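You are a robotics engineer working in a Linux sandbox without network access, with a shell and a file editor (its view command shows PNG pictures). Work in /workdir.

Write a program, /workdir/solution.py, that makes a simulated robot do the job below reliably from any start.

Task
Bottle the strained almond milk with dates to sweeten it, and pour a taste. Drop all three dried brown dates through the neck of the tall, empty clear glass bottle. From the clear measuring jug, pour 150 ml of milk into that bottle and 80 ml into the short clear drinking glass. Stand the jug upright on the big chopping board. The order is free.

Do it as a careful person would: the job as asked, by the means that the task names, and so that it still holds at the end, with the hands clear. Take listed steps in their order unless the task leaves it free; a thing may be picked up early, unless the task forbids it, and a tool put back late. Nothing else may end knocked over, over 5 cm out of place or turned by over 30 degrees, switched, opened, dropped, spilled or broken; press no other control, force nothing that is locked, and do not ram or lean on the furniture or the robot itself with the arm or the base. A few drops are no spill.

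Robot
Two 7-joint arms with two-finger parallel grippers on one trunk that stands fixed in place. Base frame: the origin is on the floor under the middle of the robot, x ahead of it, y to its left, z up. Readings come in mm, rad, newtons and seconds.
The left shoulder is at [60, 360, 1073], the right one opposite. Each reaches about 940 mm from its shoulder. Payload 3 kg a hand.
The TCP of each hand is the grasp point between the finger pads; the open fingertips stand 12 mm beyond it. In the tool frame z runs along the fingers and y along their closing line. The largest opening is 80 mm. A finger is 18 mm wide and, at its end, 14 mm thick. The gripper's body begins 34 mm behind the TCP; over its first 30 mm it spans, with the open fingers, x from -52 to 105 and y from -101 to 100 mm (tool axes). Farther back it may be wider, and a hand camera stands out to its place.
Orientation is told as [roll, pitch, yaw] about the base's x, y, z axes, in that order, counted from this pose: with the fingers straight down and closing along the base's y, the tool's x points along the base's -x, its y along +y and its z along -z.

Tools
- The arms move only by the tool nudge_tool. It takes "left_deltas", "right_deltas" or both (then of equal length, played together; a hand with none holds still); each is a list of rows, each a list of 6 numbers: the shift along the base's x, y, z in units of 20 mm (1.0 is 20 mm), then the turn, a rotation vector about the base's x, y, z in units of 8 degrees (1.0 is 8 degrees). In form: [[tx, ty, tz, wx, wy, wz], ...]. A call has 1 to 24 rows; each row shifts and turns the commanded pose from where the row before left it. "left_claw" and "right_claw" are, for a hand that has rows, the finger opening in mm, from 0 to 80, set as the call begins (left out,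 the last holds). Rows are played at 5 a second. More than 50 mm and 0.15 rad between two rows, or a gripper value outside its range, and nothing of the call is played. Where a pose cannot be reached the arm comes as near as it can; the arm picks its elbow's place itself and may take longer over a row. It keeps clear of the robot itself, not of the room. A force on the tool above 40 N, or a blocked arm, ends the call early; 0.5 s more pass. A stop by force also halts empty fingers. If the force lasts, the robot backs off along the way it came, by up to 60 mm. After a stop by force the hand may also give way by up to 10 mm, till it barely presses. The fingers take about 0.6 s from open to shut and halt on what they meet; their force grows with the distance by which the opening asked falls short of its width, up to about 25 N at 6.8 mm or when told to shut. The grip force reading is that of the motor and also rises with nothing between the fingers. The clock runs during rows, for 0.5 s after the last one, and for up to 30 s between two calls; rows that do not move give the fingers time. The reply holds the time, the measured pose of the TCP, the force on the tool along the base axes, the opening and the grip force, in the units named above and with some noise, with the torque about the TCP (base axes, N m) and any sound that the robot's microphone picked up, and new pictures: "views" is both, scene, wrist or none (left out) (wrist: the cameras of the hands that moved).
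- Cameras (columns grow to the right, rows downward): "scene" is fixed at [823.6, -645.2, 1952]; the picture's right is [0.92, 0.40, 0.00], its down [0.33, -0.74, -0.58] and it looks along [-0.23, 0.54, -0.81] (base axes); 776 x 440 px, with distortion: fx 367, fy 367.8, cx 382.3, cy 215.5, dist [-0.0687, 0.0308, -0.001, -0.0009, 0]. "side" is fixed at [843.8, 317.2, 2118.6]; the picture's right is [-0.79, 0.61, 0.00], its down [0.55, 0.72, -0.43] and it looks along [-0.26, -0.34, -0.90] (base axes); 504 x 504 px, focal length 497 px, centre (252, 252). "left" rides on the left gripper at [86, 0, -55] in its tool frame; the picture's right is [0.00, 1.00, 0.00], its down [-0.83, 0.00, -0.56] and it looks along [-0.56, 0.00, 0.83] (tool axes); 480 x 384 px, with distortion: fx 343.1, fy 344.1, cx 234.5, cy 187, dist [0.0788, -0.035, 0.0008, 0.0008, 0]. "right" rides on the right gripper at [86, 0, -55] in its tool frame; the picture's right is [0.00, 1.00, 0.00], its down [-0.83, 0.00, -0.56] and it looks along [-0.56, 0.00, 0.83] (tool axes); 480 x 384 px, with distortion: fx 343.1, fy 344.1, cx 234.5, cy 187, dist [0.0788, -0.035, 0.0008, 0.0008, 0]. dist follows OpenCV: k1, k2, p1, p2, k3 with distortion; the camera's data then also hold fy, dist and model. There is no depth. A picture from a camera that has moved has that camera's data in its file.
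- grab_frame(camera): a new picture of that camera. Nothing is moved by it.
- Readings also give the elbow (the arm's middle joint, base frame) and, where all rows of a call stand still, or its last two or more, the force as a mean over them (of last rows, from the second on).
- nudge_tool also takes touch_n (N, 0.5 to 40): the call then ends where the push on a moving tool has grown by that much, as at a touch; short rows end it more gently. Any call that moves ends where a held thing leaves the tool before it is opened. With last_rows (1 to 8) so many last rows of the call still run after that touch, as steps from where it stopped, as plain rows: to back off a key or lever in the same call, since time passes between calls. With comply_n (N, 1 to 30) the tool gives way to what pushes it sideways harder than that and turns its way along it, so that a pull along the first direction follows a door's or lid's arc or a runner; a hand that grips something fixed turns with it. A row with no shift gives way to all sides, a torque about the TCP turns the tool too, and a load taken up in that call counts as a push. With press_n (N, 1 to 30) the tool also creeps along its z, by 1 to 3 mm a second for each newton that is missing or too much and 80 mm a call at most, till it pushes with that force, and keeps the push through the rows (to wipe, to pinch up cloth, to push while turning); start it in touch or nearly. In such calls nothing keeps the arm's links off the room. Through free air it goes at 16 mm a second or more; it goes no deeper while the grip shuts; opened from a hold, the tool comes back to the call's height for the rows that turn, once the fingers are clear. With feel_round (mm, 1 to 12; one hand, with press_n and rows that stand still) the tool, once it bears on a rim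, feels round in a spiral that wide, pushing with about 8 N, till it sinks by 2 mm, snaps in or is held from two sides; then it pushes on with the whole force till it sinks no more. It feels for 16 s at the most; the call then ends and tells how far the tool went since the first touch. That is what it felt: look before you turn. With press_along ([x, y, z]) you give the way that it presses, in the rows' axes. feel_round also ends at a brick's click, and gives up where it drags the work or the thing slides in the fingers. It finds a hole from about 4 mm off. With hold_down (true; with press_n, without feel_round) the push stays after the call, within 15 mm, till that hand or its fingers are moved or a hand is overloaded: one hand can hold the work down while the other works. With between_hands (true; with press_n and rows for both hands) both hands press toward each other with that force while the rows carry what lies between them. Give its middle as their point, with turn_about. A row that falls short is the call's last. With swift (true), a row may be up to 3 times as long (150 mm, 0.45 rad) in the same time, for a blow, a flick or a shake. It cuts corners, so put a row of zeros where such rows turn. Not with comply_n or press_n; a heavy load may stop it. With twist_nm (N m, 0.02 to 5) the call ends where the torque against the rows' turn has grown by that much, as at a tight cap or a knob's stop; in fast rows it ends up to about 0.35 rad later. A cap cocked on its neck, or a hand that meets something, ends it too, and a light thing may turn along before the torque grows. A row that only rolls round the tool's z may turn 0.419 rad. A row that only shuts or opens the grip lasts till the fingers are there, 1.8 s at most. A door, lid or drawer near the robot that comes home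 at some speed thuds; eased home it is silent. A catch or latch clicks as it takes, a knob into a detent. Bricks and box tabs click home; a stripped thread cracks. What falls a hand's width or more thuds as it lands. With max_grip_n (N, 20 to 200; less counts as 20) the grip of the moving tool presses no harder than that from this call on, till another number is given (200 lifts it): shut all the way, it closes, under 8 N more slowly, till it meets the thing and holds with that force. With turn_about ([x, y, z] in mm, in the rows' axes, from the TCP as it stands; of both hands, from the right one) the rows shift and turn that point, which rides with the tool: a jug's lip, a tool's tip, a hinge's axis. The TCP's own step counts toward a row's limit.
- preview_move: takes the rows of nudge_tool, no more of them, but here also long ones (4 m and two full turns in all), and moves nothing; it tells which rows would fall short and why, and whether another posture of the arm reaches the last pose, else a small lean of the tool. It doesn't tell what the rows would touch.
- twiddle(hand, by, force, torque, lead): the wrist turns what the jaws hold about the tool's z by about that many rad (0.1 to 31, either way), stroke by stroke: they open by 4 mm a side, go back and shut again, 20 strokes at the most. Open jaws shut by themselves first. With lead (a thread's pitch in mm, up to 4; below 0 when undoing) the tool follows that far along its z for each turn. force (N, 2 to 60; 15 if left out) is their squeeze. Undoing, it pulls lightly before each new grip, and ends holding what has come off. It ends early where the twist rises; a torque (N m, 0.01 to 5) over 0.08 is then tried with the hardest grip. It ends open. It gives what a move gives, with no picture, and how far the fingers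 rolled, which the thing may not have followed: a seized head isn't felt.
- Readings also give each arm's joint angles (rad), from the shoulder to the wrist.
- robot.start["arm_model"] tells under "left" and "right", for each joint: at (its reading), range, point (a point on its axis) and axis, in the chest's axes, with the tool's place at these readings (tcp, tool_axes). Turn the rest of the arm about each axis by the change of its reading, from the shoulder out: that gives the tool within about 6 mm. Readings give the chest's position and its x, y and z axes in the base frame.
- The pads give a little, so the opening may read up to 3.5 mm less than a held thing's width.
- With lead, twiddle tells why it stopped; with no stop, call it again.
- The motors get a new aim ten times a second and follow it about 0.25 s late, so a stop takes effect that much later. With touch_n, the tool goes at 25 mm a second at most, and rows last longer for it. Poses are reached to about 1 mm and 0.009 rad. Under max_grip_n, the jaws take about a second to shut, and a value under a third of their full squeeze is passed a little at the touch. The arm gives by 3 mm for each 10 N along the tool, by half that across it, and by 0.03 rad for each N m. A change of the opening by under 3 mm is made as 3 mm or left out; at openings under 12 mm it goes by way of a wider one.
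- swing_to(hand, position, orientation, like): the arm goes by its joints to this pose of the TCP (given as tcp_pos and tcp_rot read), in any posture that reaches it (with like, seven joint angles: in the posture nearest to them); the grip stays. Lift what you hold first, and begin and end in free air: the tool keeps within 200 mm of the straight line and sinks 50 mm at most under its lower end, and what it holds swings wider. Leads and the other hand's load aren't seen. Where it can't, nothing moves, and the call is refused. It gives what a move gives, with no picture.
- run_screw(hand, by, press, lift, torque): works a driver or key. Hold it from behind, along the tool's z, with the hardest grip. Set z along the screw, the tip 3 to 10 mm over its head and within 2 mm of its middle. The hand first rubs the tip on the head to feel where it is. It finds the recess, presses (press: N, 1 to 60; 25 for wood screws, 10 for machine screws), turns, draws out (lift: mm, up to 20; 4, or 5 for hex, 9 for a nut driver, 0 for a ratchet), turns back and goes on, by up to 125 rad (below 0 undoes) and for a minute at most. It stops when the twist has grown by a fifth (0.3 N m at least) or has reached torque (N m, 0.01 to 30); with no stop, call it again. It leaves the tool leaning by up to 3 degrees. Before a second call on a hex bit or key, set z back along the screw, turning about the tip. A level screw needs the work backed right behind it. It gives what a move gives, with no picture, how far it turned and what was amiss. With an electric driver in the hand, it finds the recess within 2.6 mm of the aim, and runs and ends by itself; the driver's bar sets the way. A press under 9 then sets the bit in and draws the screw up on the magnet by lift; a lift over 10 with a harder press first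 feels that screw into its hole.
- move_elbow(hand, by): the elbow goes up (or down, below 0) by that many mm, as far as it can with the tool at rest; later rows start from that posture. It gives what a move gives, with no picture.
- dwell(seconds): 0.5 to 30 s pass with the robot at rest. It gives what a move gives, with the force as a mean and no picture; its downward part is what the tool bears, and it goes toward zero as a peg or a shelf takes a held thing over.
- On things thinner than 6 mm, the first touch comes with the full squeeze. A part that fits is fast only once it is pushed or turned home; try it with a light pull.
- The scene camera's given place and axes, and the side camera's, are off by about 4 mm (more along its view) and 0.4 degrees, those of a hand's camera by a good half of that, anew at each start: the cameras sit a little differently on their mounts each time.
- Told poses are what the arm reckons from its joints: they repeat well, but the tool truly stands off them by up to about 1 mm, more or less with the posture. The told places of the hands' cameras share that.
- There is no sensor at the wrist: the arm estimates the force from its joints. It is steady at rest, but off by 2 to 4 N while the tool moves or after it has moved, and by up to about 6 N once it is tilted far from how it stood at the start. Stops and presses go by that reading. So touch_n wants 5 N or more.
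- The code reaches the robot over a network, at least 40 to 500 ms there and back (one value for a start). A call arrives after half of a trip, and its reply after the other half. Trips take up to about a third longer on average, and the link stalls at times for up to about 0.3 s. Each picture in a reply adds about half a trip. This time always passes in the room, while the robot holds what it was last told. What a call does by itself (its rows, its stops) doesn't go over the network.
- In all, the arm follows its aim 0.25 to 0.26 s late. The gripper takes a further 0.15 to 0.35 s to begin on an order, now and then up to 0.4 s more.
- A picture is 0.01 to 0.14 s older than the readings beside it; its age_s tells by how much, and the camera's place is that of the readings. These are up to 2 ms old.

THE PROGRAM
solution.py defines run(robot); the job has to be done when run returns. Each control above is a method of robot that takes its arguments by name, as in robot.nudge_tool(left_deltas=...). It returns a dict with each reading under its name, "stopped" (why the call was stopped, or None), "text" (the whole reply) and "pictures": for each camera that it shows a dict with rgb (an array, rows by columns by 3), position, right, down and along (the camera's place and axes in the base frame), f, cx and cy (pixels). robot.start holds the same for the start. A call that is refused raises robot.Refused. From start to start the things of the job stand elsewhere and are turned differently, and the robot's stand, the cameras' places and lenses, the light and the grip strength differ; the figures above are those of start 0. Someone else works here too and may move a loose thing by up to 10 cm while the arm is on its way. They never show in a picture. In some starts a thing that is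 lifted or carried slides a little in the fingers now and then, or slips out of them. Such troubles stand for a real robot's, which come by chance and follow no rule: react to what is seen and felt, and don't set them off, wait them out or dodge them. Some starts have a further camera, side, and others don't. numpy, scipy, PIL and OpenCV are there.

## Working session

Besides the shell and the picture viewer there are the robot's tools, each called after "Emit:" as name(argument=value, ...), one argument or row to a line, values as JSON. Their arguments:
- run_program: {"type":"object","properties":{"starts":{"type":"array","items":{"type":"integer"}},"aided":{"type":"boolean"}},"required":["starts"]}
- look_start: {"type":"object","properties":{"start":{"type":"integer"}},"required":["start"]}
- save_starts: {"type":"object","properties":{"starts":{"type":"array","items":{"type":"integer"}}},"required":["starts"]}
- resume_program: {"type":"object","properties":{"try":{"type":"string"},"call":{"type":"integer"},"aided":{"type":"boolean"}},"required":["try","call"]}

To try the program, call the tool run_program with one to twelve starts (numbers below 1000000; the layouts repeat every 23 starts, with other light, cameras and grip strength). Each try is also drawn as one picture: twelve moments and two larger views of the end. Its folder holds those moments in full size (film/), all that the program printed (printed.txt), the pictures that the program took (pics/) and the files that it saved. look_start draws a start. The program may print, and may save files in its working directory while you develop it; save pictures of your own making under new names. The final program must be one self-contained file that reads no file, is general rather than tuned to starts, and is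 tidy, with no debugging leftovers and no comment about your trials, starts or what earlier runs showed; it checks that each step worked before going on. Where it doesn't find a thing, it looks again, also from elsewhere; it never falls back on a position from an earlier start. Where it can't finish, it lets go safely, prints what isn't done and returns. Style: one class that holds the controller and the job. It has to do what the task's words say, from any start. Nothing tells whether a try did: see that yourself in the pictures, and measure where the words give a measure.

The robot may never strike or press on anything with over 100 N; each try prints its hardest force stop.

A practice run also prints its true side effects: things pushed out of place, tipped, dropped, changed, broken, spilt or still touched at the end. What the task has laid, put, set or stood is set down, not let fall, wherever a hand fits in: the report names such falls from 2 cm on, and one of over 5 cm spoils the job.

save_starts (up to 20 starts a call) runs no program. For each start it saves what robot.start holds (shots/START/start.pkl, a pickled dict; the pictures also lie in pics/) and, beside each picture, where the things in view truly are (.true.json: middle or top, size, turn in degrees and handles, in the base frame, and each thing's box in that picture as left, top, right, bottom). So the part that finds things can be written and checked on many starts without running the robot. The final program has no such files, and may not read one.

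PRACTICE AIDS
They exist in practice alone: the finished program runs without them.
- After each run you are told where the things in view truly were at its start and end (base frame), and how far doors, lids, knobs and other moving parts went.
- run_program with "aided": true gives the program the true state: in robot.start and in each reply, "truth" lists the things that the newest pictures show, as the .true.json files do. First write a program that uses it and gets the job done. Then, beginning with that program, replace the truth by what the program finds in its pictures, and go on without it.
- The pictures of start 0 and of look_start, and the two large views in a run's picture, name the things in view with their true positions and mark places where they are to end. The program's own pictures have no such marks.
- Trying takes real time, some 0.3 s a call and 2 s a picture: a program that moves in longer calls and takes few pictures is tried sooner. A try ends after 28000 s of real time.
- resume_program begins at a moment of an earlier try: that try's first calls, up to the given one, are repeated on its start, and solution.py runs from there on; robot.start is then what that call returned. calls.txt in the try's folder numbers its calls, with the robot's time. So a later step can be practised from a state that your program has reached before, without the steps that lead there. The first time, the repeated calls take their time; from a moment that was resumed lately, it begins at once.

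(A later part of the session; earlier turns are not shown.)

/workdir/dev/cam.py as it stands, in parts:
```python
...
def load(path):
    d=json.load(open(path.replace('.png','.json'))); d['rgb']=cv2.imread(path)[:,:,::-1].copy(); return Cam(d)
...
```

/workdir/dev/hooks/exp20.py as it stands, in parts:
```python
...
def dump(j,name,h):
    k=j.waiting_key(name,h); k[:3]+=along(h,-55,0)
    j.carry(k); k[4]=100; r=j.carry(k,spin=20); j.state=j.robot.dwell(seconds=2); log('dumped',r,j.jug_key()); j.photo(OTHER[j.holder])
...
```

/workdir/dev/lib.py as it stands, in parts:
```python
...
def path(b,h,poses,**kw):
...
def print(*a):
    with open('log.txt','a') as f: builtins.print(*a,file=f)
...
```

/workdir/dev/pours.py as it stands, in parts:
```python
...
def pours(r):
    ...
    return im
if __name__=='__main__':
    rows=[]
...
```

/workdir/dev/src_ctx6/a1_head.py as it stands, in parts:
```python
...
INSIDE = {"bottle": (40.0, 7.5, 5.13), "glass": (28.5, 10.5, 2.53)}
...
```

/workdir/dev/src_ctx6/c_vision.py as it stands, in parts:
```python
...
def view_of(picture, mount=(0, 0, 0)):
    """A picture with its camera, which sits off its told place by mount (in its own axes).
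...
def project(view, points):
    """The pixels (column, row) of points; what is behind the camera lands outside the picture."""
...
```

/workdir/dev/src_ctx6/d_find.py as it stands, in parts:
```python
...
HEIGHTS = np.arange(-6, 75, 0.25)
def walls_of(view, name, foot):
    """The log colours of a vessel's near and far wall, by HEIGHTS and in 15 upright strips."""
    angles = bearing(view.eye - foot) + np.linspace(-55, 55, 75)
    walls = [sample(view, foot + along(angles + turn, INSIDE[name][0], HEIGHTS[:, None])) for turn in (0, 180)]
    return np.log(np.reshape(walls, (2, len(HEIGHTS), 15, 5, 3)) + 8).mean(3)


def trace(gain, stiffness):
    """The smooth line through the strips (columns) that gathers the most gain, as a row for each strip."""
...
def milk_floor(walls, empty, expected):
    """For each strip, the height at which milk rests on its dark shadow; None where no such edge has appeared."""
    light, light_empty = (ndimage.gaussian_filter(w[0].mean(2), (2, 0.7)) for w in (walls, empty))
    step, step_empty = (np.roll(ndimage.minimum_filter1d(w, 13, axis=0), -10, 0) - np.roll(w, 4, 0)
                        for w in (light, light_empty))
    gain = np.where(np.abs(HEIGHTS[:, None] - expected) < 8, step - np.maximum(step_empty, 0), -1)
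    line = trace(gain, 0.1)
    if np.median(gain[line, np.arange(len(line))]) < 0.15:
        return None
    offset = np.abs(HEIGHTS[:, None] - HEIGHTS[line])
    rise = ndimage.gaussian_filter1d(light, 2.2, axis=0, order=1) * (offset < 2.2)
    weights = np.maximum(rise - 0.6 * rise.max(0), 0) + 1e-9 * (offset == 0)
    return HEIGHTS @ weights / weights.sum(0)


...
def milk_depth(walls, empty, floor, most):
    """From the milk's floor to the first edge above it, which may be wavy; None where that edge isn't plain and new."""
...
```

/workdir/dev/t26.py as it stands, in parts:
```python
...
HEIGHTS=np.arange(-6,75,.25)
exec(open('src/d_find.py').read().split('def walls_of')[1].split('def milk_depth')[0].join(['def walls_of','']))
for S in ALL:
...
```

View /workdir/dev/v.png

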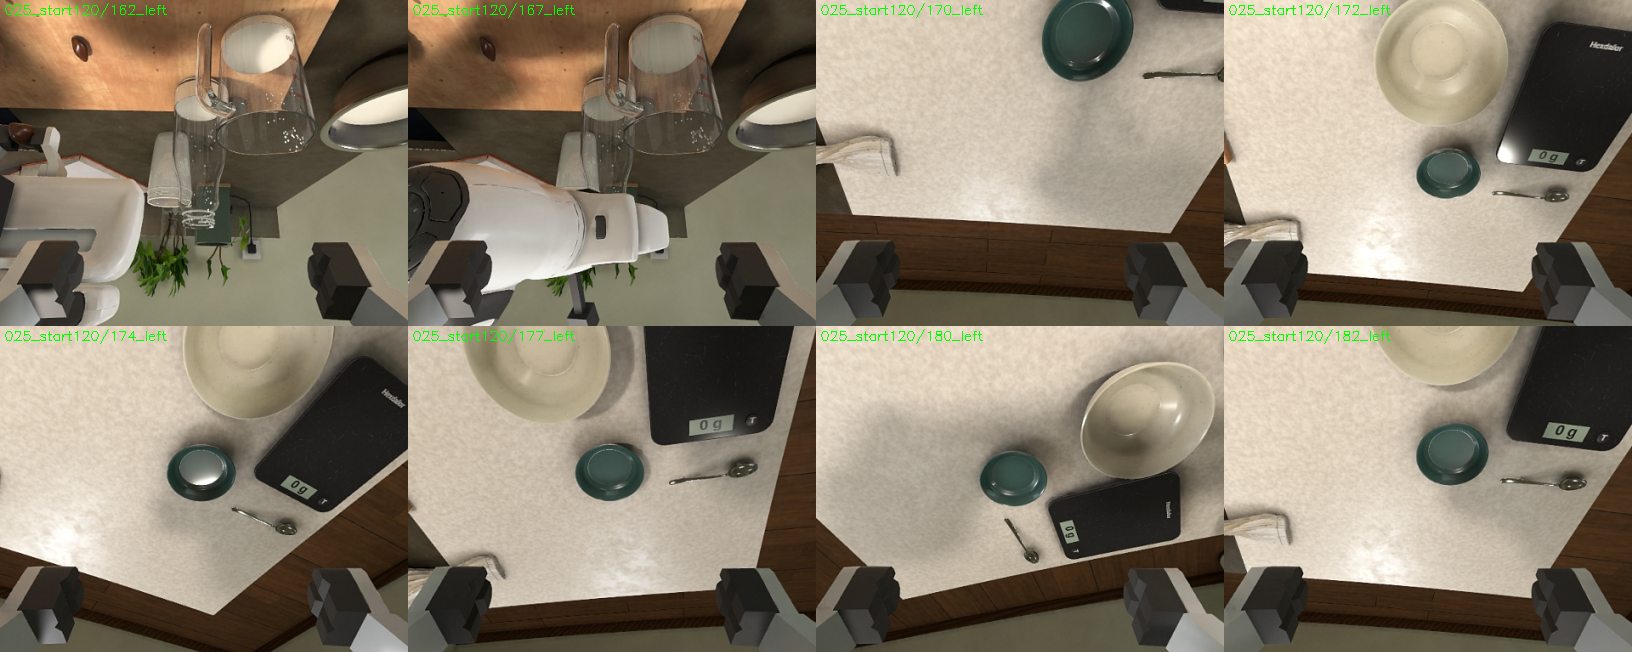

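```bash
cd /workdir/dev; cat > t42.py <<'E'
from pours import *
r=sys.argv[1]; name=sys.argv[2]
S=[s for s in pours(r) if s['name']==name][0]
R=S['rows'][:17]; R=[R[i] for i in (2,3,5,7,9,12,13,16) if i<len(R)]
ims=[]
for f in [S['empty']]+[p['file'] for p in R]:
    v=view_of(pic(f),S['mount']); c,rw=project(v,S['foot'][None]+(0,0,25)); c,rw=int(c[0]),int(rw[0])
    im=cv2.copyMakeBorder(v.image,100,100,100,100,0)[rw+100-55:rw+100+55,c+100-65:c+100+65][::-1,::-1,::-1]
    im=cv2.resize(np.clip(im,0,255).astype(np.uint8),None,fx=4,fy=4,interpolation=cv2.INTER_CUBIC); cv2.putText(im,os.path.basename(f),(4,14),0,.5,(0,255,0),1); ims.append(im)
cv2.imwrite('v.png',np.vstack([np.hstack(ims[i:i+3]) for i in (0,3,6)]))
E
python3 t42.py 025_start112 bottle
```

```text
(no output)
```

View /workdir/dev/v.png

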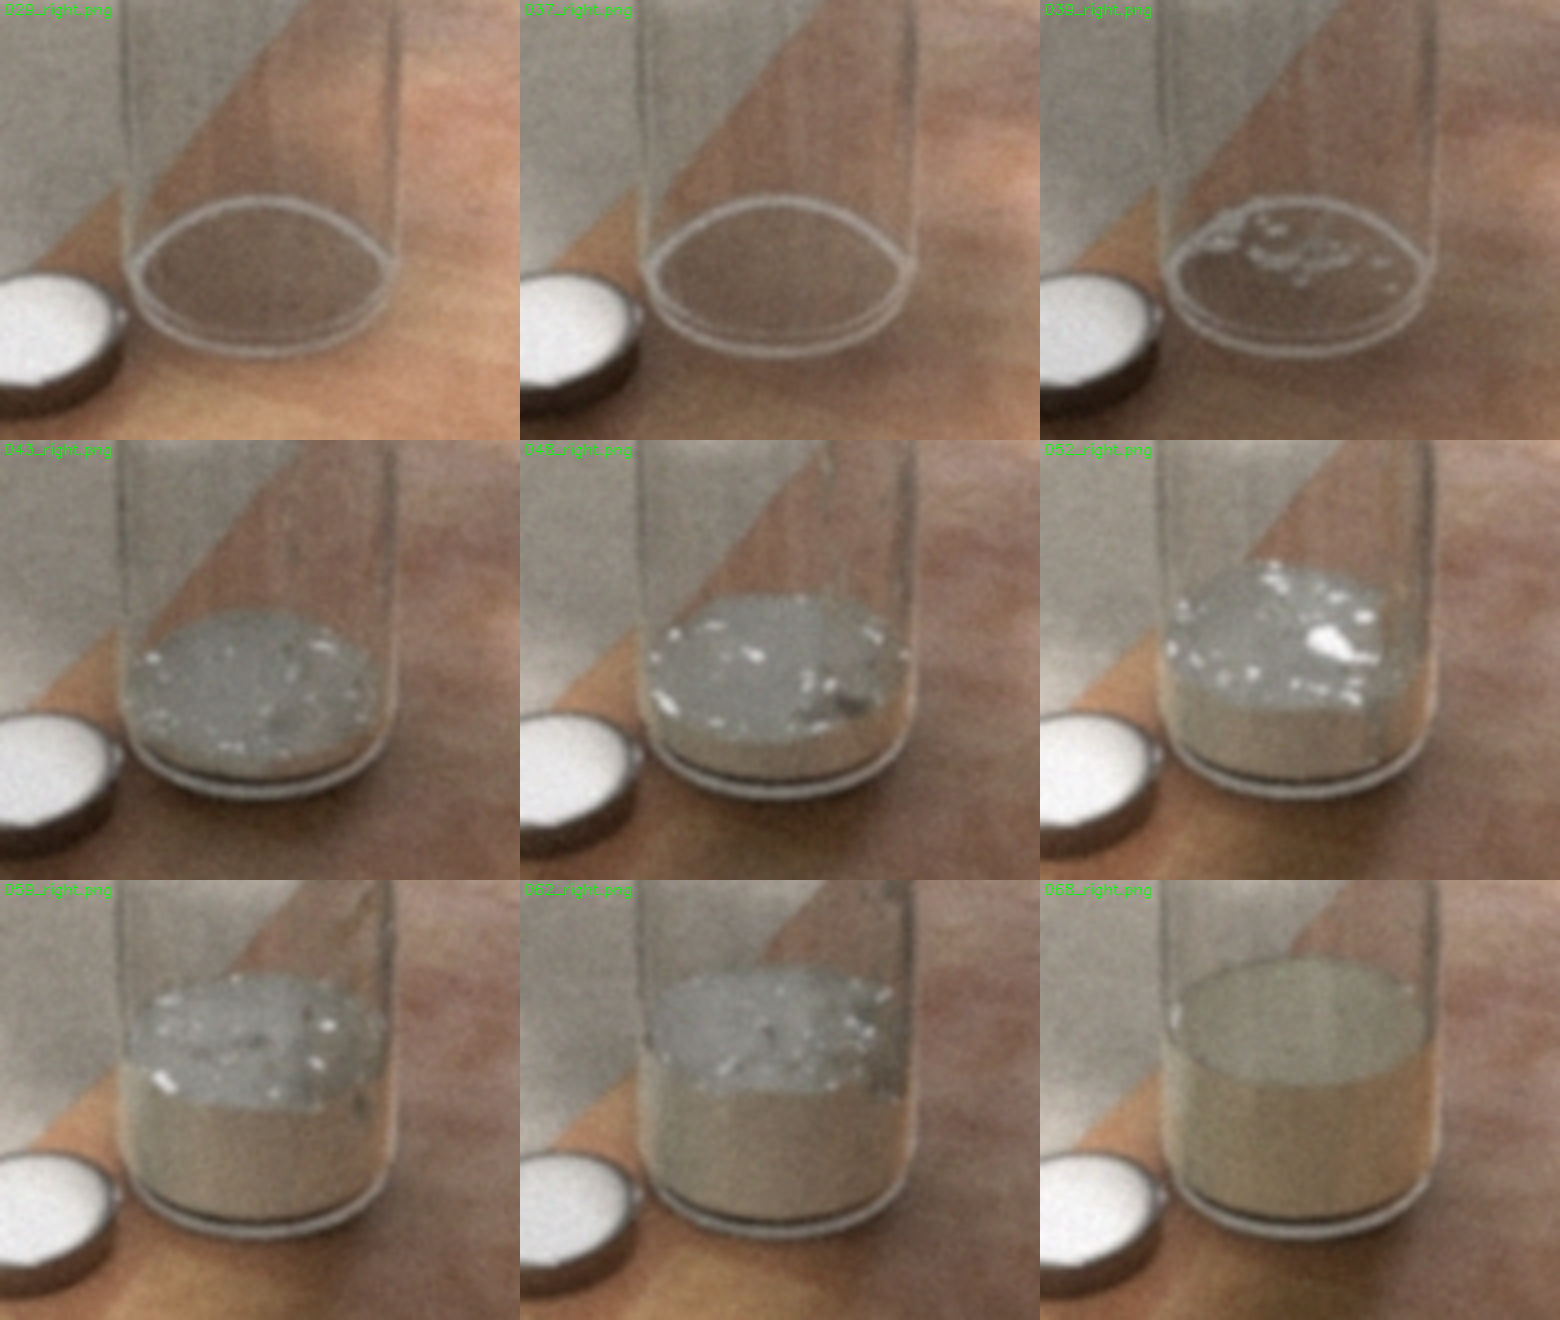

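```bash
cd /workdir/dev; cat > gather.py <<'E'
from pours import *
out=[]
for r in sorted(glob.glob('/workdir/runs/02[1-9]_*')+glob.glob('/workdir/runs/03*')):
    r=os.path.basename(r); f=f'/tmp/walls_{r}.pkl'
    if not os.path.exists(f):
        try: P=pours(r)
        except Exception as e: print(r,'skip',repr(e)[:60]); continue
        for S in P:
            R=S['rows']; k=next((i for i in range(1,len(R)) if R[i]['n']-R[i-1]['n']>9),len(R)); S['rows']=R=R[:min(k,26)]
            W=lambda f: walls_of(view_of(pic(f),S['mount']),S['name'],S['foot']).astype(np.float32)
            S['E']=W(S['empty']); S['W']=[W(p['file']) for p in R]
        pickle.dump(P,open(f,'wb'))
    out+=pickle.load(open(f,'rb'))
ALL=out
if __name__=='__main__':
    for name in ('bottle','glass'):
        L=[]
        for S in ALL:
            if S['name']==name:
                fl=[milk_floor(w,S['E'],INSIDE[name][1]) for w in S['W']]; fl=[f.mean() for f in fl if f is not None]
                L.append(f"{S['run'][1:3]}/{S['run'][9:]}:{np.median(fl) if fl else -9:.1f}({np.ptp(fl) if fl else 0:.1f})")
        print(name,len(L),' '.join(L))
E
time python3 gather.py
```

```text
bottle 35 22/54:8.4(0.5) 22/55:7.0(0.4) 22/56:8.2(0.4) 22/57:7.3(0.7) 22/62:6.9(0.5) 22/65:7.2(0.5) 22/74:6.6(0.4) 22/81:6.9(0.4) 22/83:8.5(0.5) 22/84:6.3(0.4) 22/86:8.1(0.6) 22/91:5.0(0.4) 24/100:6.4(0.6) 24/101:6.3(0.4) 24/102:8.1(0.4) 24/103:6.9(0.5) 24/92:5.3(0.5) 24/93:6.3(0.4) 24/94:6.0(0.5) 24/95:6.7(0.4) 24/96:7.9(0.4) 24/98:8.5(1.5) 24/99:7.2(0.4) 25/104:5.5(0.4) 25/105:2.2(0.3) 25/106:7.1(0.5) 25/107:7.8(0.5) 25/108:7.9(0.5) 25/109:5.9(0.4) 25/110:7.9(0.5) 25/111:5.9(0.4) 25/112:2.0(7.7) 25/113:7.9(0.5) 25/114:8.8(0.5) 25/120:5.0(0.5)
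glass 47 22/54:13.6(0.7) 22/55:10.1(0.6) 22/56:8.0(4.1) 22/57:13.0(0.6) 22/62:9.2(0.6) 22/65:9.2(0.6) 22/74:10.8(0.7) 22/81:13.0(0.5) 22/83:13.5(0.5) 22/84:11.7(0.8) 22/86:8.9(0.8) 22/91:9.9(0.6) 23/54:10.8(0.6) 23/55:8.9(3.4) 23/56:9.8(0.6) 23/57:9.8(1.2) 23/59:9.2(0.6) 23/62:8.1(1.0) 23/64:10.2(0.4) 23/65:9.2(2.8) 23/67:9.1(0.7) 23/69:8.0(0.7) 23/70:8.8(1.6) 23/72:7.5(0.7) 24/100:9.5(0.7) 24/101:12.8(0.7) 24/102:9.7(0.6) 24/103:8.4(0.6) 24/92:9.7(0.7) 24/93:12.5(0.6) 24/94:11.5(0.6) 24/95:8.4(0.6) 24/96:11.5(0.6) 24/98:13.4(0.7) 24/99:9.2(0.5) 25/104:12.8(0.6) 25/105:6.4(0.5) 25/106:10.5(0.7) 25/107:11.5(0.7) 25/108:10.0(0.7) 25/109:11.0(0.6) 25/110:11.8(0.6) 25/111:9.5(0.5) 25/112:11.4(0.7) 25/113:9.6(2.4) 25/114:12.6(0.7) 25/120:9.8(1.4)
real	0m32.264s
user	0m27.543s
sys	0m4.259s
```

```bash
cd /workdir/dev; cat > t43.py <<'E'
from gather import *
name=sys.argv[1]
tiles=[]
for S in ALL:
    if S['name']!=name: continue
    ws=[S['E'],S['W'][len(S['W'])//2],S['W'][-1]]
    m=max(np.percentile(w[0],99) for w in ws)
    ims=[np.clip(np.exp(w[0][:200][::-1]-m)*250,0,255)[...,::-1].astype(np.uint8) for w in ws]
    im=np.hstack([cv2.resize(i,(60,200),interpolation=cv2.INTER_LINEAR) for i in ims]+[np.zeros((200,4,3),np.uint8)])
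    f=milk_floor(S['W'][-1],S['E'],INSIDE[name][1])
    if f is not None: y=int(199-(f.mean()+6)*4); cv2.line(im,(170,y),(184,y),(0,0,255),1)
    cv2.putText(im,S['run'][1:3]+'/'+S['run'][9:],(2,12),0,.4,(0,255,0),1); tiles.append(im)
while len(tiles)%9: tiles.append(np.zeros_like(tiles[0]))
cv2.imwrite('v.png',np.vstack([np.hstack(tiles[i:i+9]) for i in range(0,len(tiles),9)]))
E
python3 t43.py bottle
```

```text
(no output)
```

View /workdir/dev/v.png

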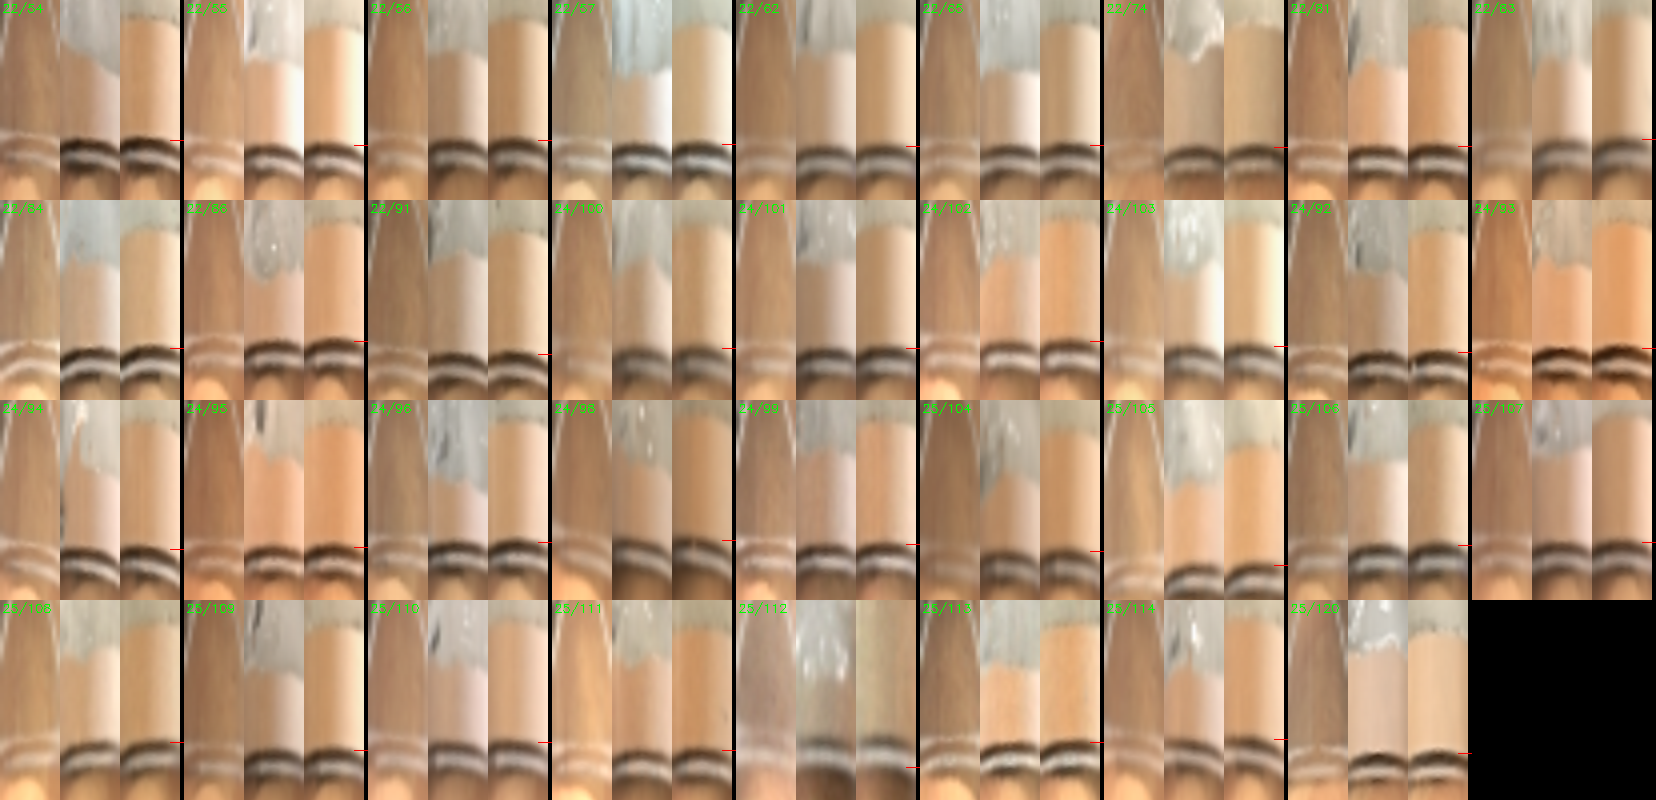

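```bash
cd /workdir/dev; python3 t43.py glass
```

```text
(no output)
```

View /workdir/dev/v.png

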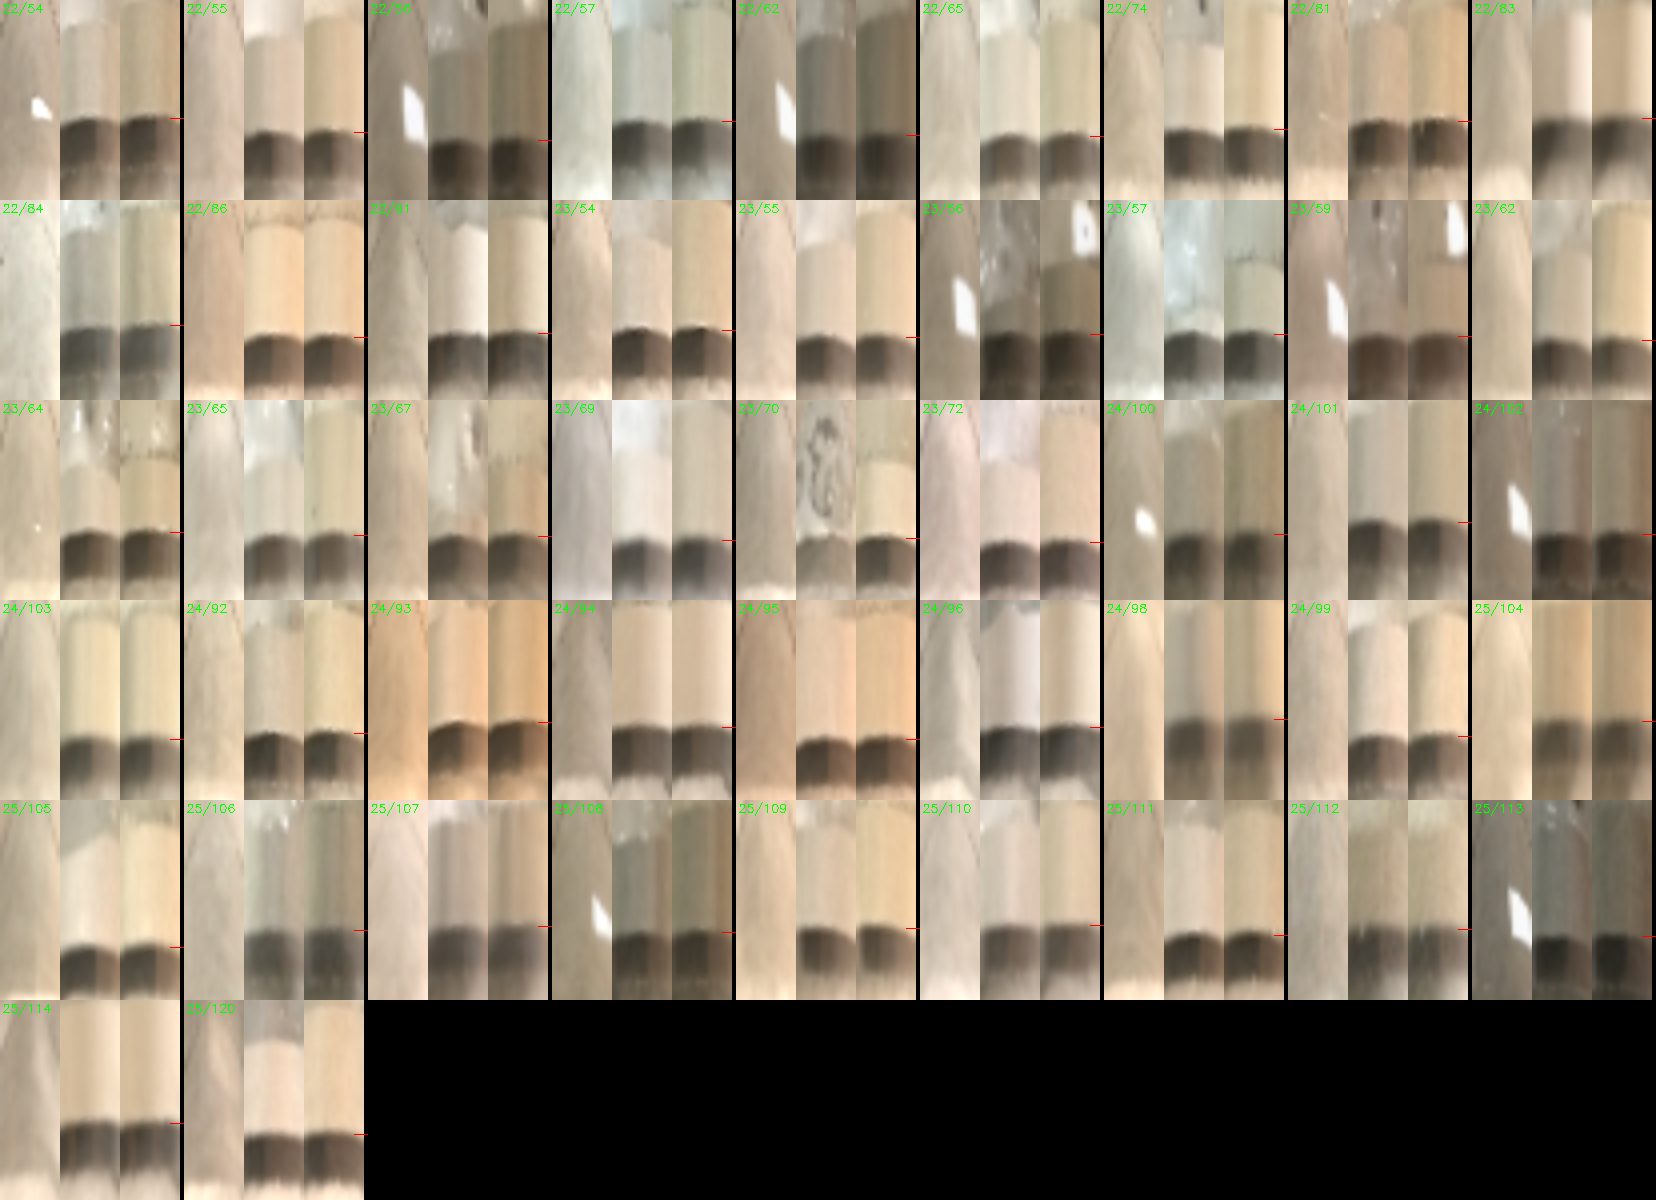

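```bash
cd /workdir/dev; cat > t44.py <<'E'
from gather import *
def gain_of(walls,empty,size,roll,emp=True):
    light, light_empty = (ndimage.gaussian_filter(w[0].mean(2), (2, 0.7)) for w in (walls, empty))
    step, step_empty = (np.roll(ndimage.minimum_filter1d(w, size, axis=0), -roll, 0) - np.roll(w, 4, 0) for w in (light, light_empty))
    return step-np.maximum(step_empty,0)
def best(g,mask):
    g=np.where(mask[:,None],g,-1); l=trace(g,.1); return np.median(g[l,np.arange(15)]),HEIGHTS[l].mean()
for name in ('bottle','glass'):
  for size,roll in ((13,10),(25,16),(29,18),(33,20)):
    rows=[];first=[];false=[]
    for S in ALL:
        if S['name']!=name: continue
        exp=INSIDE[name][1]; win=np.abs(HEIGHTS-exp)<8
        tf=best(gain_of(S['W'][-1],S['E'],29,18),win)[1]
        near=np.abs(HEIGHTS-tf)<3.5
        G=[gain_of(w,S['E'],size,roll) for w in S['W']]
        t=np.array([best(g,win&near)[0] for g in G]); o=np.array([best(g,win&~near)[0] for g in G])
        k=np.argmax(t>.15); first.append(k)
        rows.append((S['run'][1:3]+'/'+S['run'][9:],(t-o)[k+1:].min() if k+1<len(t) else 9,t[k+1:].min() if k+1<len(t) else 9,o.max(),o[:k].max() if k else 0))
    rows.sort(key=lambda r:r[1])
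    print(name,size,'first',np.mean(first).round(2),'worst margins',[(r[0],round(float(r[1]),2)) for r in rows[:4]],'min true',round(float(min(r[2] for r in rows)),2),'max other',round(float(max(r[3] for r in rows)),2),'before',round(float(max(r[4] for r in rows)),2))
E
python3 t44.py
```

```text
bottle 13 first 3.11 worst margins [('25/112', -0.25), ('25/109', 0.11), ('24/98', 0.15), ('24/102', 0.16)] min true 0.23 max other 0.49 before 0.16
bottle 25 first 3.17 worst margins [('25/112', -0.17), ('25/109', 0.08), ('22/83', 0.31), ('24/98', 0.35)] min true 0.23 max other 0.4 before 0.12
bottle 29 first 3.17 worst margins [('25/112', -0.17), ('25/109', 0.08), ('22/83', 0.31), ('24/98', 0.35)] min true 0.23 max other 0.4 before 0.11
bottle 33 first 3.17 worst margins [('25/112', -0.17), ('25/109', 0.08), ('22/83', 0.31), ('24/98', 0.35)] min true 0.23 max other 0.4 before 0.11
glass 13 first 1.83 worst margins [('25/104', -0.0), ('24/101', 0.01), ('23/64', 0.05), ('24/103', 0.05)] min true 0.0 max other 0.2 before 0.16
glass 25 first 1.81 worst margins [('25/104', -0.0), ('24/101', 0.01), ('24/103', 0.05), ('23/64', 0.05)] min true 0.0 max other 0.2 before 0.11
glass 29 first 1.81 worst margins [('25/104', -0.0), ('24/101', 0.01), ('24/103', 0.04), ('23/64', 0.05)] min true 0.0 max other 0.2 before 0.11
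glass 33 first 1.81 worst margins [('25/104', -0.0), ('24/101', 0.01), ('24/103', 0.04), ('23/64', 0.04)] min true 0.0 max other 0.2 before 0.09
```

```bash
cd /workdir/dev; cat > t45.py <<'E'
from gather import *
def plot(curves,lo,hi):
    im=np.full((300,400,3),255,np.uint8)
    for z in range(-5,30,5): x=int((z+6)*11); cv2.line(im,(x,0),(x,300),(225,225,225),1); cv2.putText(im,str(z),(x,295),0,.35,(0,0,0),1)
    for c,col in curves: cv2.polylines(im,[np.c_[(HEIGHTS+6)*11,300-(c-lo)/(hi-lo)*300].astype(np.int32)],False,col,1,cv2.LINE_AA)
    return im
tiles=[]
for S in ALL:
    tag=S['run'][1:3]+'/'+S['run'][9:]
    if S['name']=='bottle' and tag in ('25/112','25/109','22/83','24/98','25/105','25/104','24/100','25/107') or S['name']=='glass' and tag in ('25/104','24/101','23/64','24/103'):
        L=lambda w: w[0].mean(2)[:,5:10].mean(1)
        n=len(S['W']); cs=[(L(S['E']),(0,0,0))]+[(L(S['W'][k]),c) for k,c in zip((2,3,4,5,n//2,n-1),((200,200,0),(255,0,0),(0,160,0),(0,140,255),(0,0,255),(200,0,200)))]
        im=plot(cs,3.3,5.6); cv2.putText(im,S['name']+tag,(5,14),0,.5,(0,0,0),1); tiles.append(im)
cv2.imwrite('v.png',np.vstack([np.hstack(tiles[i:i+4]) for i in range(0,len(tiles),4)]))
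E
python3 t45.py
```

```text
(no output)
```

View /workdir/dev/v.png

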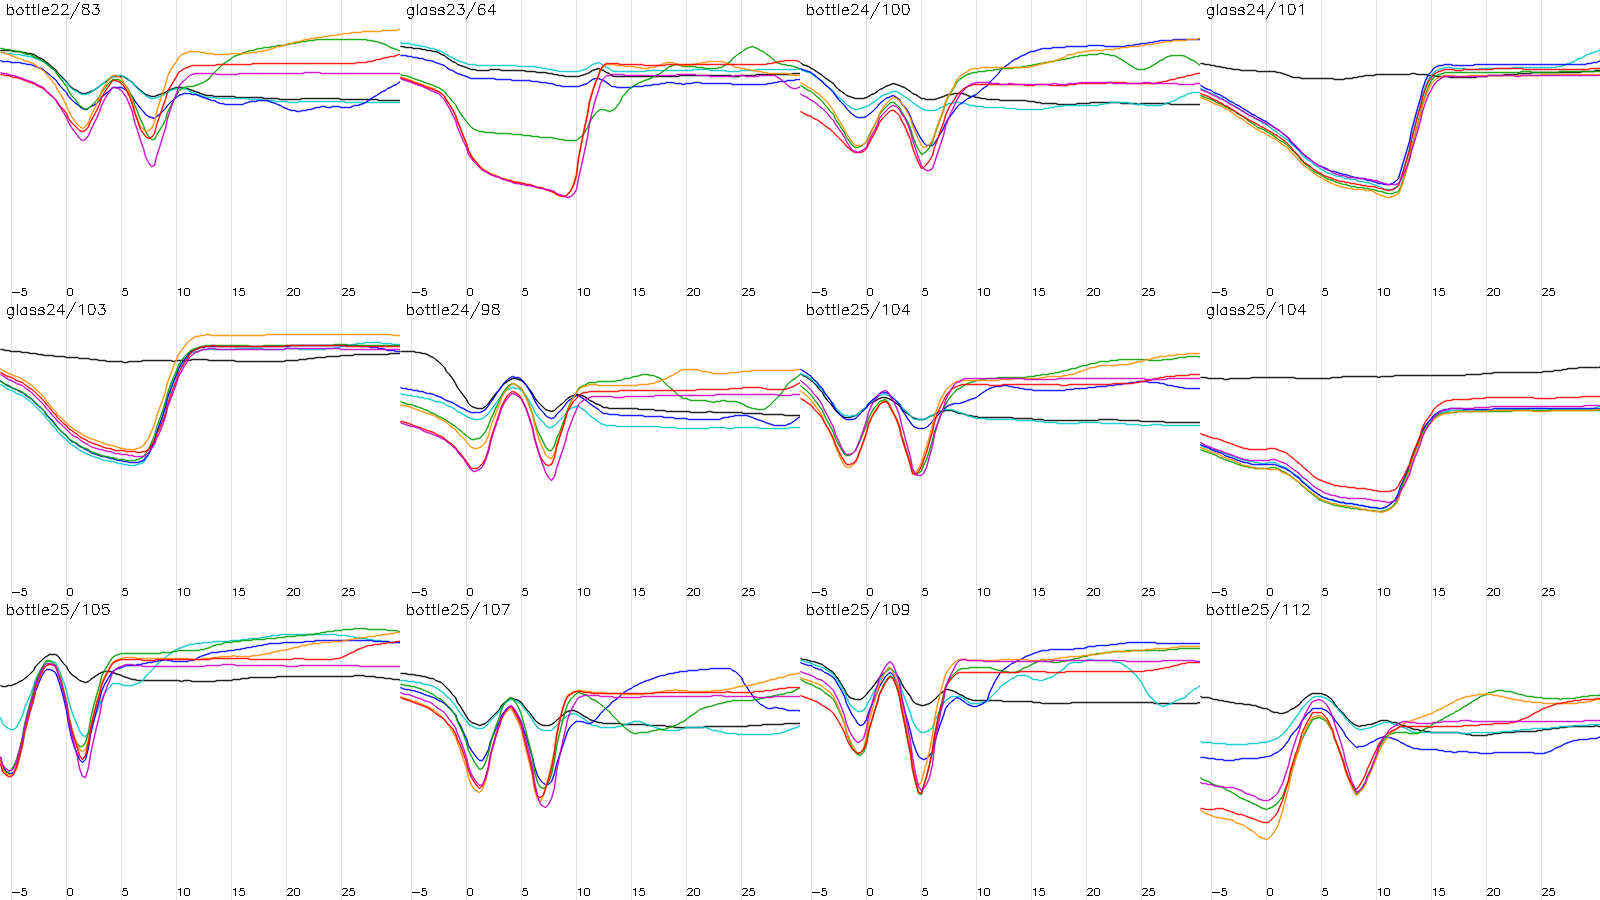

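```bash
cd /workdir/dev; cat > t44.py <<'E'
from gather import *
def gain_of(walls,empty,mode):
    light, light_empty = (ndimage.gaussian_filter(w[0].mean(2), (2, 0.7)) for w in (walls, empty))
    step, step_empty = (np.roll(ndimage.minimum_filter1d(w, 13, axis=0), -10, 0) - np.roll(w, 4, 0) for w in (light, light_empty))
    g=step-np.maximum(step_empty,0)
    if mode:
        k,size,roll,w=mode
        valley=ndimage.grey_closing(light,(k,1))-light
        g=g-w*np.roll(ndimage.maximum_filter1d(valley,size,axis=0),-roll,0)
    return g
def best(g,mask):
    g=np.where(mask[:,None],g,-1); l=trace(g,.1); return np.median(g[l,np.arange(15)]),HEIGHTS[l].mean()
for name in ('bottle','glass'):
  for mode in (None,(25,21,26,1),(25,21,26,1.5),(25,25,28,1.5),(21,25,28,2),(29,25,28,1.5)):
    rows=[];first=[];false=[]
    for S in ALL:
        if S['name']!=name: continue
        exp=INSIDE[name][1]; win=np.abs(HEIGHTS-exp)<8
        tf=best(gain_of(S['W'][-1],S['E'],(25,21,26,1.5)),win)[1]
        near=np.abs(HEIGHTS-tf)<3.5
        G=[gain_of(w,S['E'],mode) for w in S['W']]
        t=np.array([best(g,win&near)[0] for g in G]); o=np.array([best(g,win&~near)[0] for g in G])
        k=np.argmax(t>.15); first.append(k)
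        rows.append((S['run'][1:3]+'/'+S['run'][9:],(t-o)[k:].min(),t[k+1:].min() if k+1<len(t) else 9,o.max(),o[:k].max() if k else 0))
    rows.sort(key=lambda r:r[1])
    print(name,mode,'first',np.mean(first).round(2),'worst margins',[(r[0],round(float(r[1]),2)) for r in rows[:5]],'min true',round(float(min(r[2] for r in rows)),2),'max other',round(float(max(r[3] for r in rows)),2),'before',round(float(max(r[4] for r in rows)),2))
E
python3 t44.py
```

```text
bottle None first 3.11 worst margins [('25/112', -0.25), ('25/109', 0.03), ('24/100', 0.06), ('22/74', 0.09), ('24/94', 0.12)] min true 0.23 max other 0.49 before 0.16
bottle (25, 21, 26, 1) first 3.2 worst margins [('25/109', 0.05), ('24/100', 0.08), ('24/96', 0.09), ('22/74', 0.09), ('25/112', 0.11)] min true 0.23 max other 0.25 before 0.1
bottle (25, 21, 26, 1.5) first 3.23 worst margins [('24/96', 0.05), ('25/109', 0.05), ('22/74', 0.06), ('24/99', 0.09), ('24/100', 0.1)] min true 0.23 max other 0.25 before 0.07
bottle (25, 25, 28, 1.5) first 3.23 worst margins [('25/109', 0.05), ('22/74', 0.06), ('24/100', 0.09), ('24/96', 0.1), ('24/99', 0.1)] min true 0.23 max other 0.25 before 0.07
bottle (21, 25, 28, 2) first 3.26 worst margins [('22/74', 0.04), ('25/109', 0.04), ('24/100', 0.09), ('24/99', 0.1), ('25/112', 0.14)] min true 0.22 max other 0.25 before 0.1
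bottle (29, 25, 28, 1.5) first 3.23 worst margins [('25/109', 0.05), ('22/74', 0.06), ('24/100', 0.08), ('24/99', 0.09), ('24/96', 0.1)] min true 0.23 max other 0.25 before 0.07
glass None first 1.83 worst margins [('25/104', -0.0), ('24/101', 0.01), ('23/55', 0.05), ('23/64', 0.05), ('24/103', 0.05)] min true 0.0 max other 0.2 before 0.16
glass (25, 21, 26, 1) first 1.83 worst margins [('25/104', -0.0), ('24/101', 0.01), ('23/70', 0.01), ('24/103', 0.04), ('23/64', 0.05)] min true -0.0 max other 0.2 before 0.1
glass (25, 21, 26, 1.5) first 1.83 worst margins [('25/104', -0.0), ('23/70', 0.0), ('24/101', 0.01), ('24/103', 0.04), ('23/64', 0.05)] min true -0.0 max other 0.2 before 0.09
glass (25, 25, 28, 1.5) first 1.83 worst margins [('25/104', -0.0), ('23/70', 0.0), ('24/101', 0.01), ('24/103', 0.04), ('23/64', 0.05)] min true -0.0 max other 0.2 before 0.09
glass (21, 25, 28, 2) first 1.85 worst margins [('23/70', -0.02), ('25/104', -0.0), ('24/101', 0.01), ('24/103', 0.04), ('23/64', 0.05)] min true -0.01 max other 0.2 before 0.09
glass (29, 25, 28, 1.5) first 1.83 worst margins [('23/70', -0.01), ('25/104', -0.0), ('24/101', 0.01), ('24/103', 0.04), ('23/64', 0.05)] min true -0.0 max other 0.2 before 0.09
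```

```bash
cd /workdir/dev; python3 - <<'E'
p='src/d_find.py'; s=open(p).read()
old='''    gain = np.where(np.abs(HEIGHTS[:, None] - expected) < 8, step - np.maximum(step_empty, 0), -1)
'''
new='''    # The bottle's foot ring is light as well, but it has the dark line above it.
    line_above = np.roll(ndimage.maximum_filter1d(ndimage.grey_closing(light, (25, 1)) - light, 25, axis=0), -28, 0)
    gain = np.where(np.abs(HEIGHTS[:, None] - expected) < 8, step - np.maximum(step_empty, 0) - 1.5 * line_above, -1)
'''
assert old in s; open(p,'w').write(s.replace(old,new))
E
cat > t46.py <<'E'
from gather import *
for name in ('bottle','glass'):
  for S in ALL:
    if S['name']!=name: continue
    fl=None; out=[]; prev=0; exp=INSIDE[name][1]; diff=0
    for w,p in zip(S['W'],S['rows']):
        f=milk_floor(w,S['E'],exp); fl=f if f is not None else fl
        most=max(prev,p['depth'])+22
        if fl is not None: d=milk_depth(w,S['E'],fl,most)
        else: d=milk_depth(w,S['E'],np.full(15,exp),most); d=d if d and d>11 else 0
        prev=d or prev; out.append('-' if d is None else '%.0f'%d+('r' if p['calm'] else '')); diff=max(diff,abs((d or 0)-p['depth']))
    if diff>1.5 or '-' in out or len(sys.argv)>1: print(name,S['run'][1:3]+'/'+S['run'][9:],'diff %.0f'%diff,' '.join(out))
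E
python3 t46.py
```

```text
bottle 22/62 diff 2 0 0 0 10 6 11 14 19 23 27 28 27 29 30r 30r 30r
bottle 22/81 diff 3 0 0 0 0 5 7 10 16 20 21 25 26 29 29 29r 30r 30r
bottle 22/84 diff 3 0 0 0 4 8 11 16 21 24 26 28 29 29r 29r 29r
bottle 24/100 diff 3 0 0 0 5 9 9 12 16 20 23 26 26 27 28 29r 30r 30r
bottle 24/94 diff 5 0 0 0 0 5 7 10 14 21 22 26 26 28 30 32r 31r 31r
bottle 25/109 diff 5 0 0 0 5 8 11 13 19 23 24 29 29 30r 30r 30r
bottle 25/112 diff 38 0 0 0 0 5 6 7 10 14 21 25 27 35 39 43r 42r 43r
glass 22/56 diff 6 0 6 11 17 20 23 26 28 29r 30r 29r
glass 22/86 diff 0 5 7 14 18 23 25 27 27r 27r 27r 30 - - 29r
glass 23/55 diff 0 0 0 - 8 14 19 24 27 30 32r 31r 31r
glass 23/59 diff 0 0 0 0 0 0 - - 11 15 18 18r 18r 18r
glass 23/65 diff 0 0 0 0 0 - 8 15 19 24 27 30 32r 31r 31r
glass 23/67 diff 4 0 0 0 0 0 19 0 6 6 10 10 12 16 17r 18r 18r
glass 24/102 diff 0 6 7 11 18 23 27 29 - 35r 32r 32r
glass 24/95 diff 0 0 9 15 19 23 26 28 - 30r 30r 30r 31 32r 31r 31r
```

```bash
cd /workdir; grep -H -E "confirm .* False|pick_date .*None|grasp_jug .*False|lift_jug .*False|STOP|REFUSED|no route|preview says|drop_date .*False" runs/02[245]_*/log.txt | grep -v start97 | cut -c6-190 | head -50
```

```text
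022_start74/log.txt:   [20] confirm bottle False [ 681.44 -238.81  920.  ] shift [0. 0.]  
022_start74/log.txt:   [58] confirm bottle False [ 681.12 -239.12  920.  ] shift [0. 0.]  
022_start74/log.txt:   [76] confirm bottle False [ 681.12 -239.12  920.  ] shift [0. 0.]  
022_start83/log.txt:   [25] confirm jug False [805.81 215.88 900.  ] shift [2.56 0.12] 21.5 
022_start83/log.txt:[25 t=48.6] grasp_jug ['left'] -> False 2.3s
022_start83/log.txt:   [27] confirm jug False [808.38 217.31 900.  ] shift [2.56 1.44] 36.0 
022_start83/log.txt:[27 t=50.2] grasp_jug ['left'] -> False 2.1s
022_start83/log.txt:   REFUSED swing_to it found no way there; nothing moved
022_start83/log.txt:   REFUSED swing_to it found no way there; nothing moved
022_start83/log.txt:   REFUSED swing_to it found no way there; nothing moved
022_start83/log.txt:   REFUSED swing_to it found no way there; nothing moved
022_start83/log.txt:   REFUSED swing_to it found no way there; nothing moved
022_start84/log.txt:   [116 t=184.7] STOP nudge_tool stopped in row 8 (left hand): the force on the tool changed by as much as was asked; the commanded pose now lies on the row's line, 
022_start84/log.txt:[146 t=244.6] pick_date [] -> None 30.4s
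022_start84/log.txt:   [174 t=296.0] STOP nudge_tool stopped in row 3 (right hand): the held thing left the tool; the commanded pose is now the measured one
022_start84/log.txt:[176 t=301.9] pick_date [] -> None 28.1s
022_start84/log.txt:[188 t=323.8] pick_date [] -> None 27.5s
022_start84/log.txt:[198 t=341.2] pick_date [] -> None 12.1s
022_start86/log.txt:   [120 t=159.3] STOP nudge_tool stopped in row 8 (left hand): the force on the tool changed by as much as was asked; the commanded pose now lies on the row's line, 
022_start91/log.txt:   [22] confirm jug False [872.2 228.5 900. ] shift [ 5.5  -0.62] -57.0 
022_start91/log.txt:   [24] confirm jug False [873.64 228.25 900.  ] shift [ 1.44 -0.25] 8.0 
022_start91/log.txt:[24 t=42.2] grasp_jug ['left'] -> False 1.7s
022_start91/log.txt:   REFUSED swing_to it found no way there; nothing moved
022_start91/log.txt:   REFUSED swing_to it found no way there; nothing moved
024_start100/log.txt:   [103 t=120.1] STOP nudge_tool stopped in row 8 (left hand): the force on the tool changed by as much as was asked; the commanded pose now lies on the row's line,
024_start100/log.txt:[144 t=187.0] pick_date [] -> None 4.6s
024_start101/log.txt:   [108 t=126.9] STOP nudge_tool stopped in row 8 (left hand): the force on the tool changed by as much as was asked; the commanded pose now lies on the row's line,
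024_start103/log.txt:   [108 t=135.0] STOP nudge_tool stopped in row 8 (left hand): the force on the tool changed by as much as was asked; the commanded pose now lies on the row's line,
024_start92/log.txt:   [102 t=122.9] STOP nudge_tool stopped in row 8 (left hand): the force on the tool changed by as much as was asked; the commanded pose now lies on the row's line, 
024_start93/log.txt:   [108 t=133.7] STOP nudge_tool stopped in row 8 (left hand): the force on the tool changed by as much as was asked; the commanded pose now lies on the row's line, 
024_start93/log.txt:   REFUSED swing_to it found no way there; nothing moved
024_start95/log.txt:   [15 t=27.7] STOP nudge_tool stopped in row 6 (left hand): the held thing left the tool; the commanded pose is now the measured one
024_start95/log.txt:   [19] confirm jug False [715.56 201.94 900.  ] shift [-64.62 -12.44] 25.8 
024_start95/log.txt:[19 t=35.9] lift_jug [] -> False 99.3s
024_start95/log.txt:   REFUSED swing_to it found no way there; nothing moved
024_start96/log.txt:   REFUSED swing_to it found no way there; nothing moved
025_start104/log.txt:   [20] confirm jug False [826.34 214.39 900.  ] shift [-2.06 -0.5 ] -60.0 
025_start104/log.txt:   [118 t=174.9] STOP nudge_tool stopped in row 8 (left hand): the force on the tool changed by as much as was asked; the commanded pose now lies on the row's line,
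025_start104/log.txt:   REFUSED swing_to it found no way there; nothing moved
025_start104/log.txt:   REFUSED swing_to it found no way there; nothing moved
025_start107/log.txt:   [116 t=172.5] STOP nudge_tool stopped in row 8 (left hand): the force on the tool changed by as much as was asked; the commanded pose now lies on the row's line,
025_start107/log.txt:   REFUSED swing_to it found no way there; nothing moved
025_start107/log.txt:   REFUSED swing_to it found no way there; nothing moved
025_start108/log.txt:   [103 t=123.4] STOP nudge_tool stopped in row 8 (left hand): the force on the tool changed by as much as was asked; the commanded pose now lies on the row's line,
025_start108/log.txt:   REFUSED swing_to it found no way there; nothing moved
025_start110/log.txt:   [98 t=120.2] STOP nudge_tool stopped in row 8 (left hand): the force on the tool changed by as much as was asked; the commanded pose now lies on the row's line, 
025_start112/log.txt:   [295 t=288.4] STOP nudge_tool stopped in row 8 (left hand): the force on the tool changed by as much as was asked; the commanded pose now lies on the row's line,
025_start112/log.txt:   [299] confirm jug False [603.16 -44.43 920.  ] shift [ 7.31 -1.75] -14.0 
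025_start112/log.txt:[317 t=326.8] drop_date ['right'] -> False 35.7s
025_start112/log.txt:[333 t=353.0] drop_date ['right'] -> False 24.8s
```

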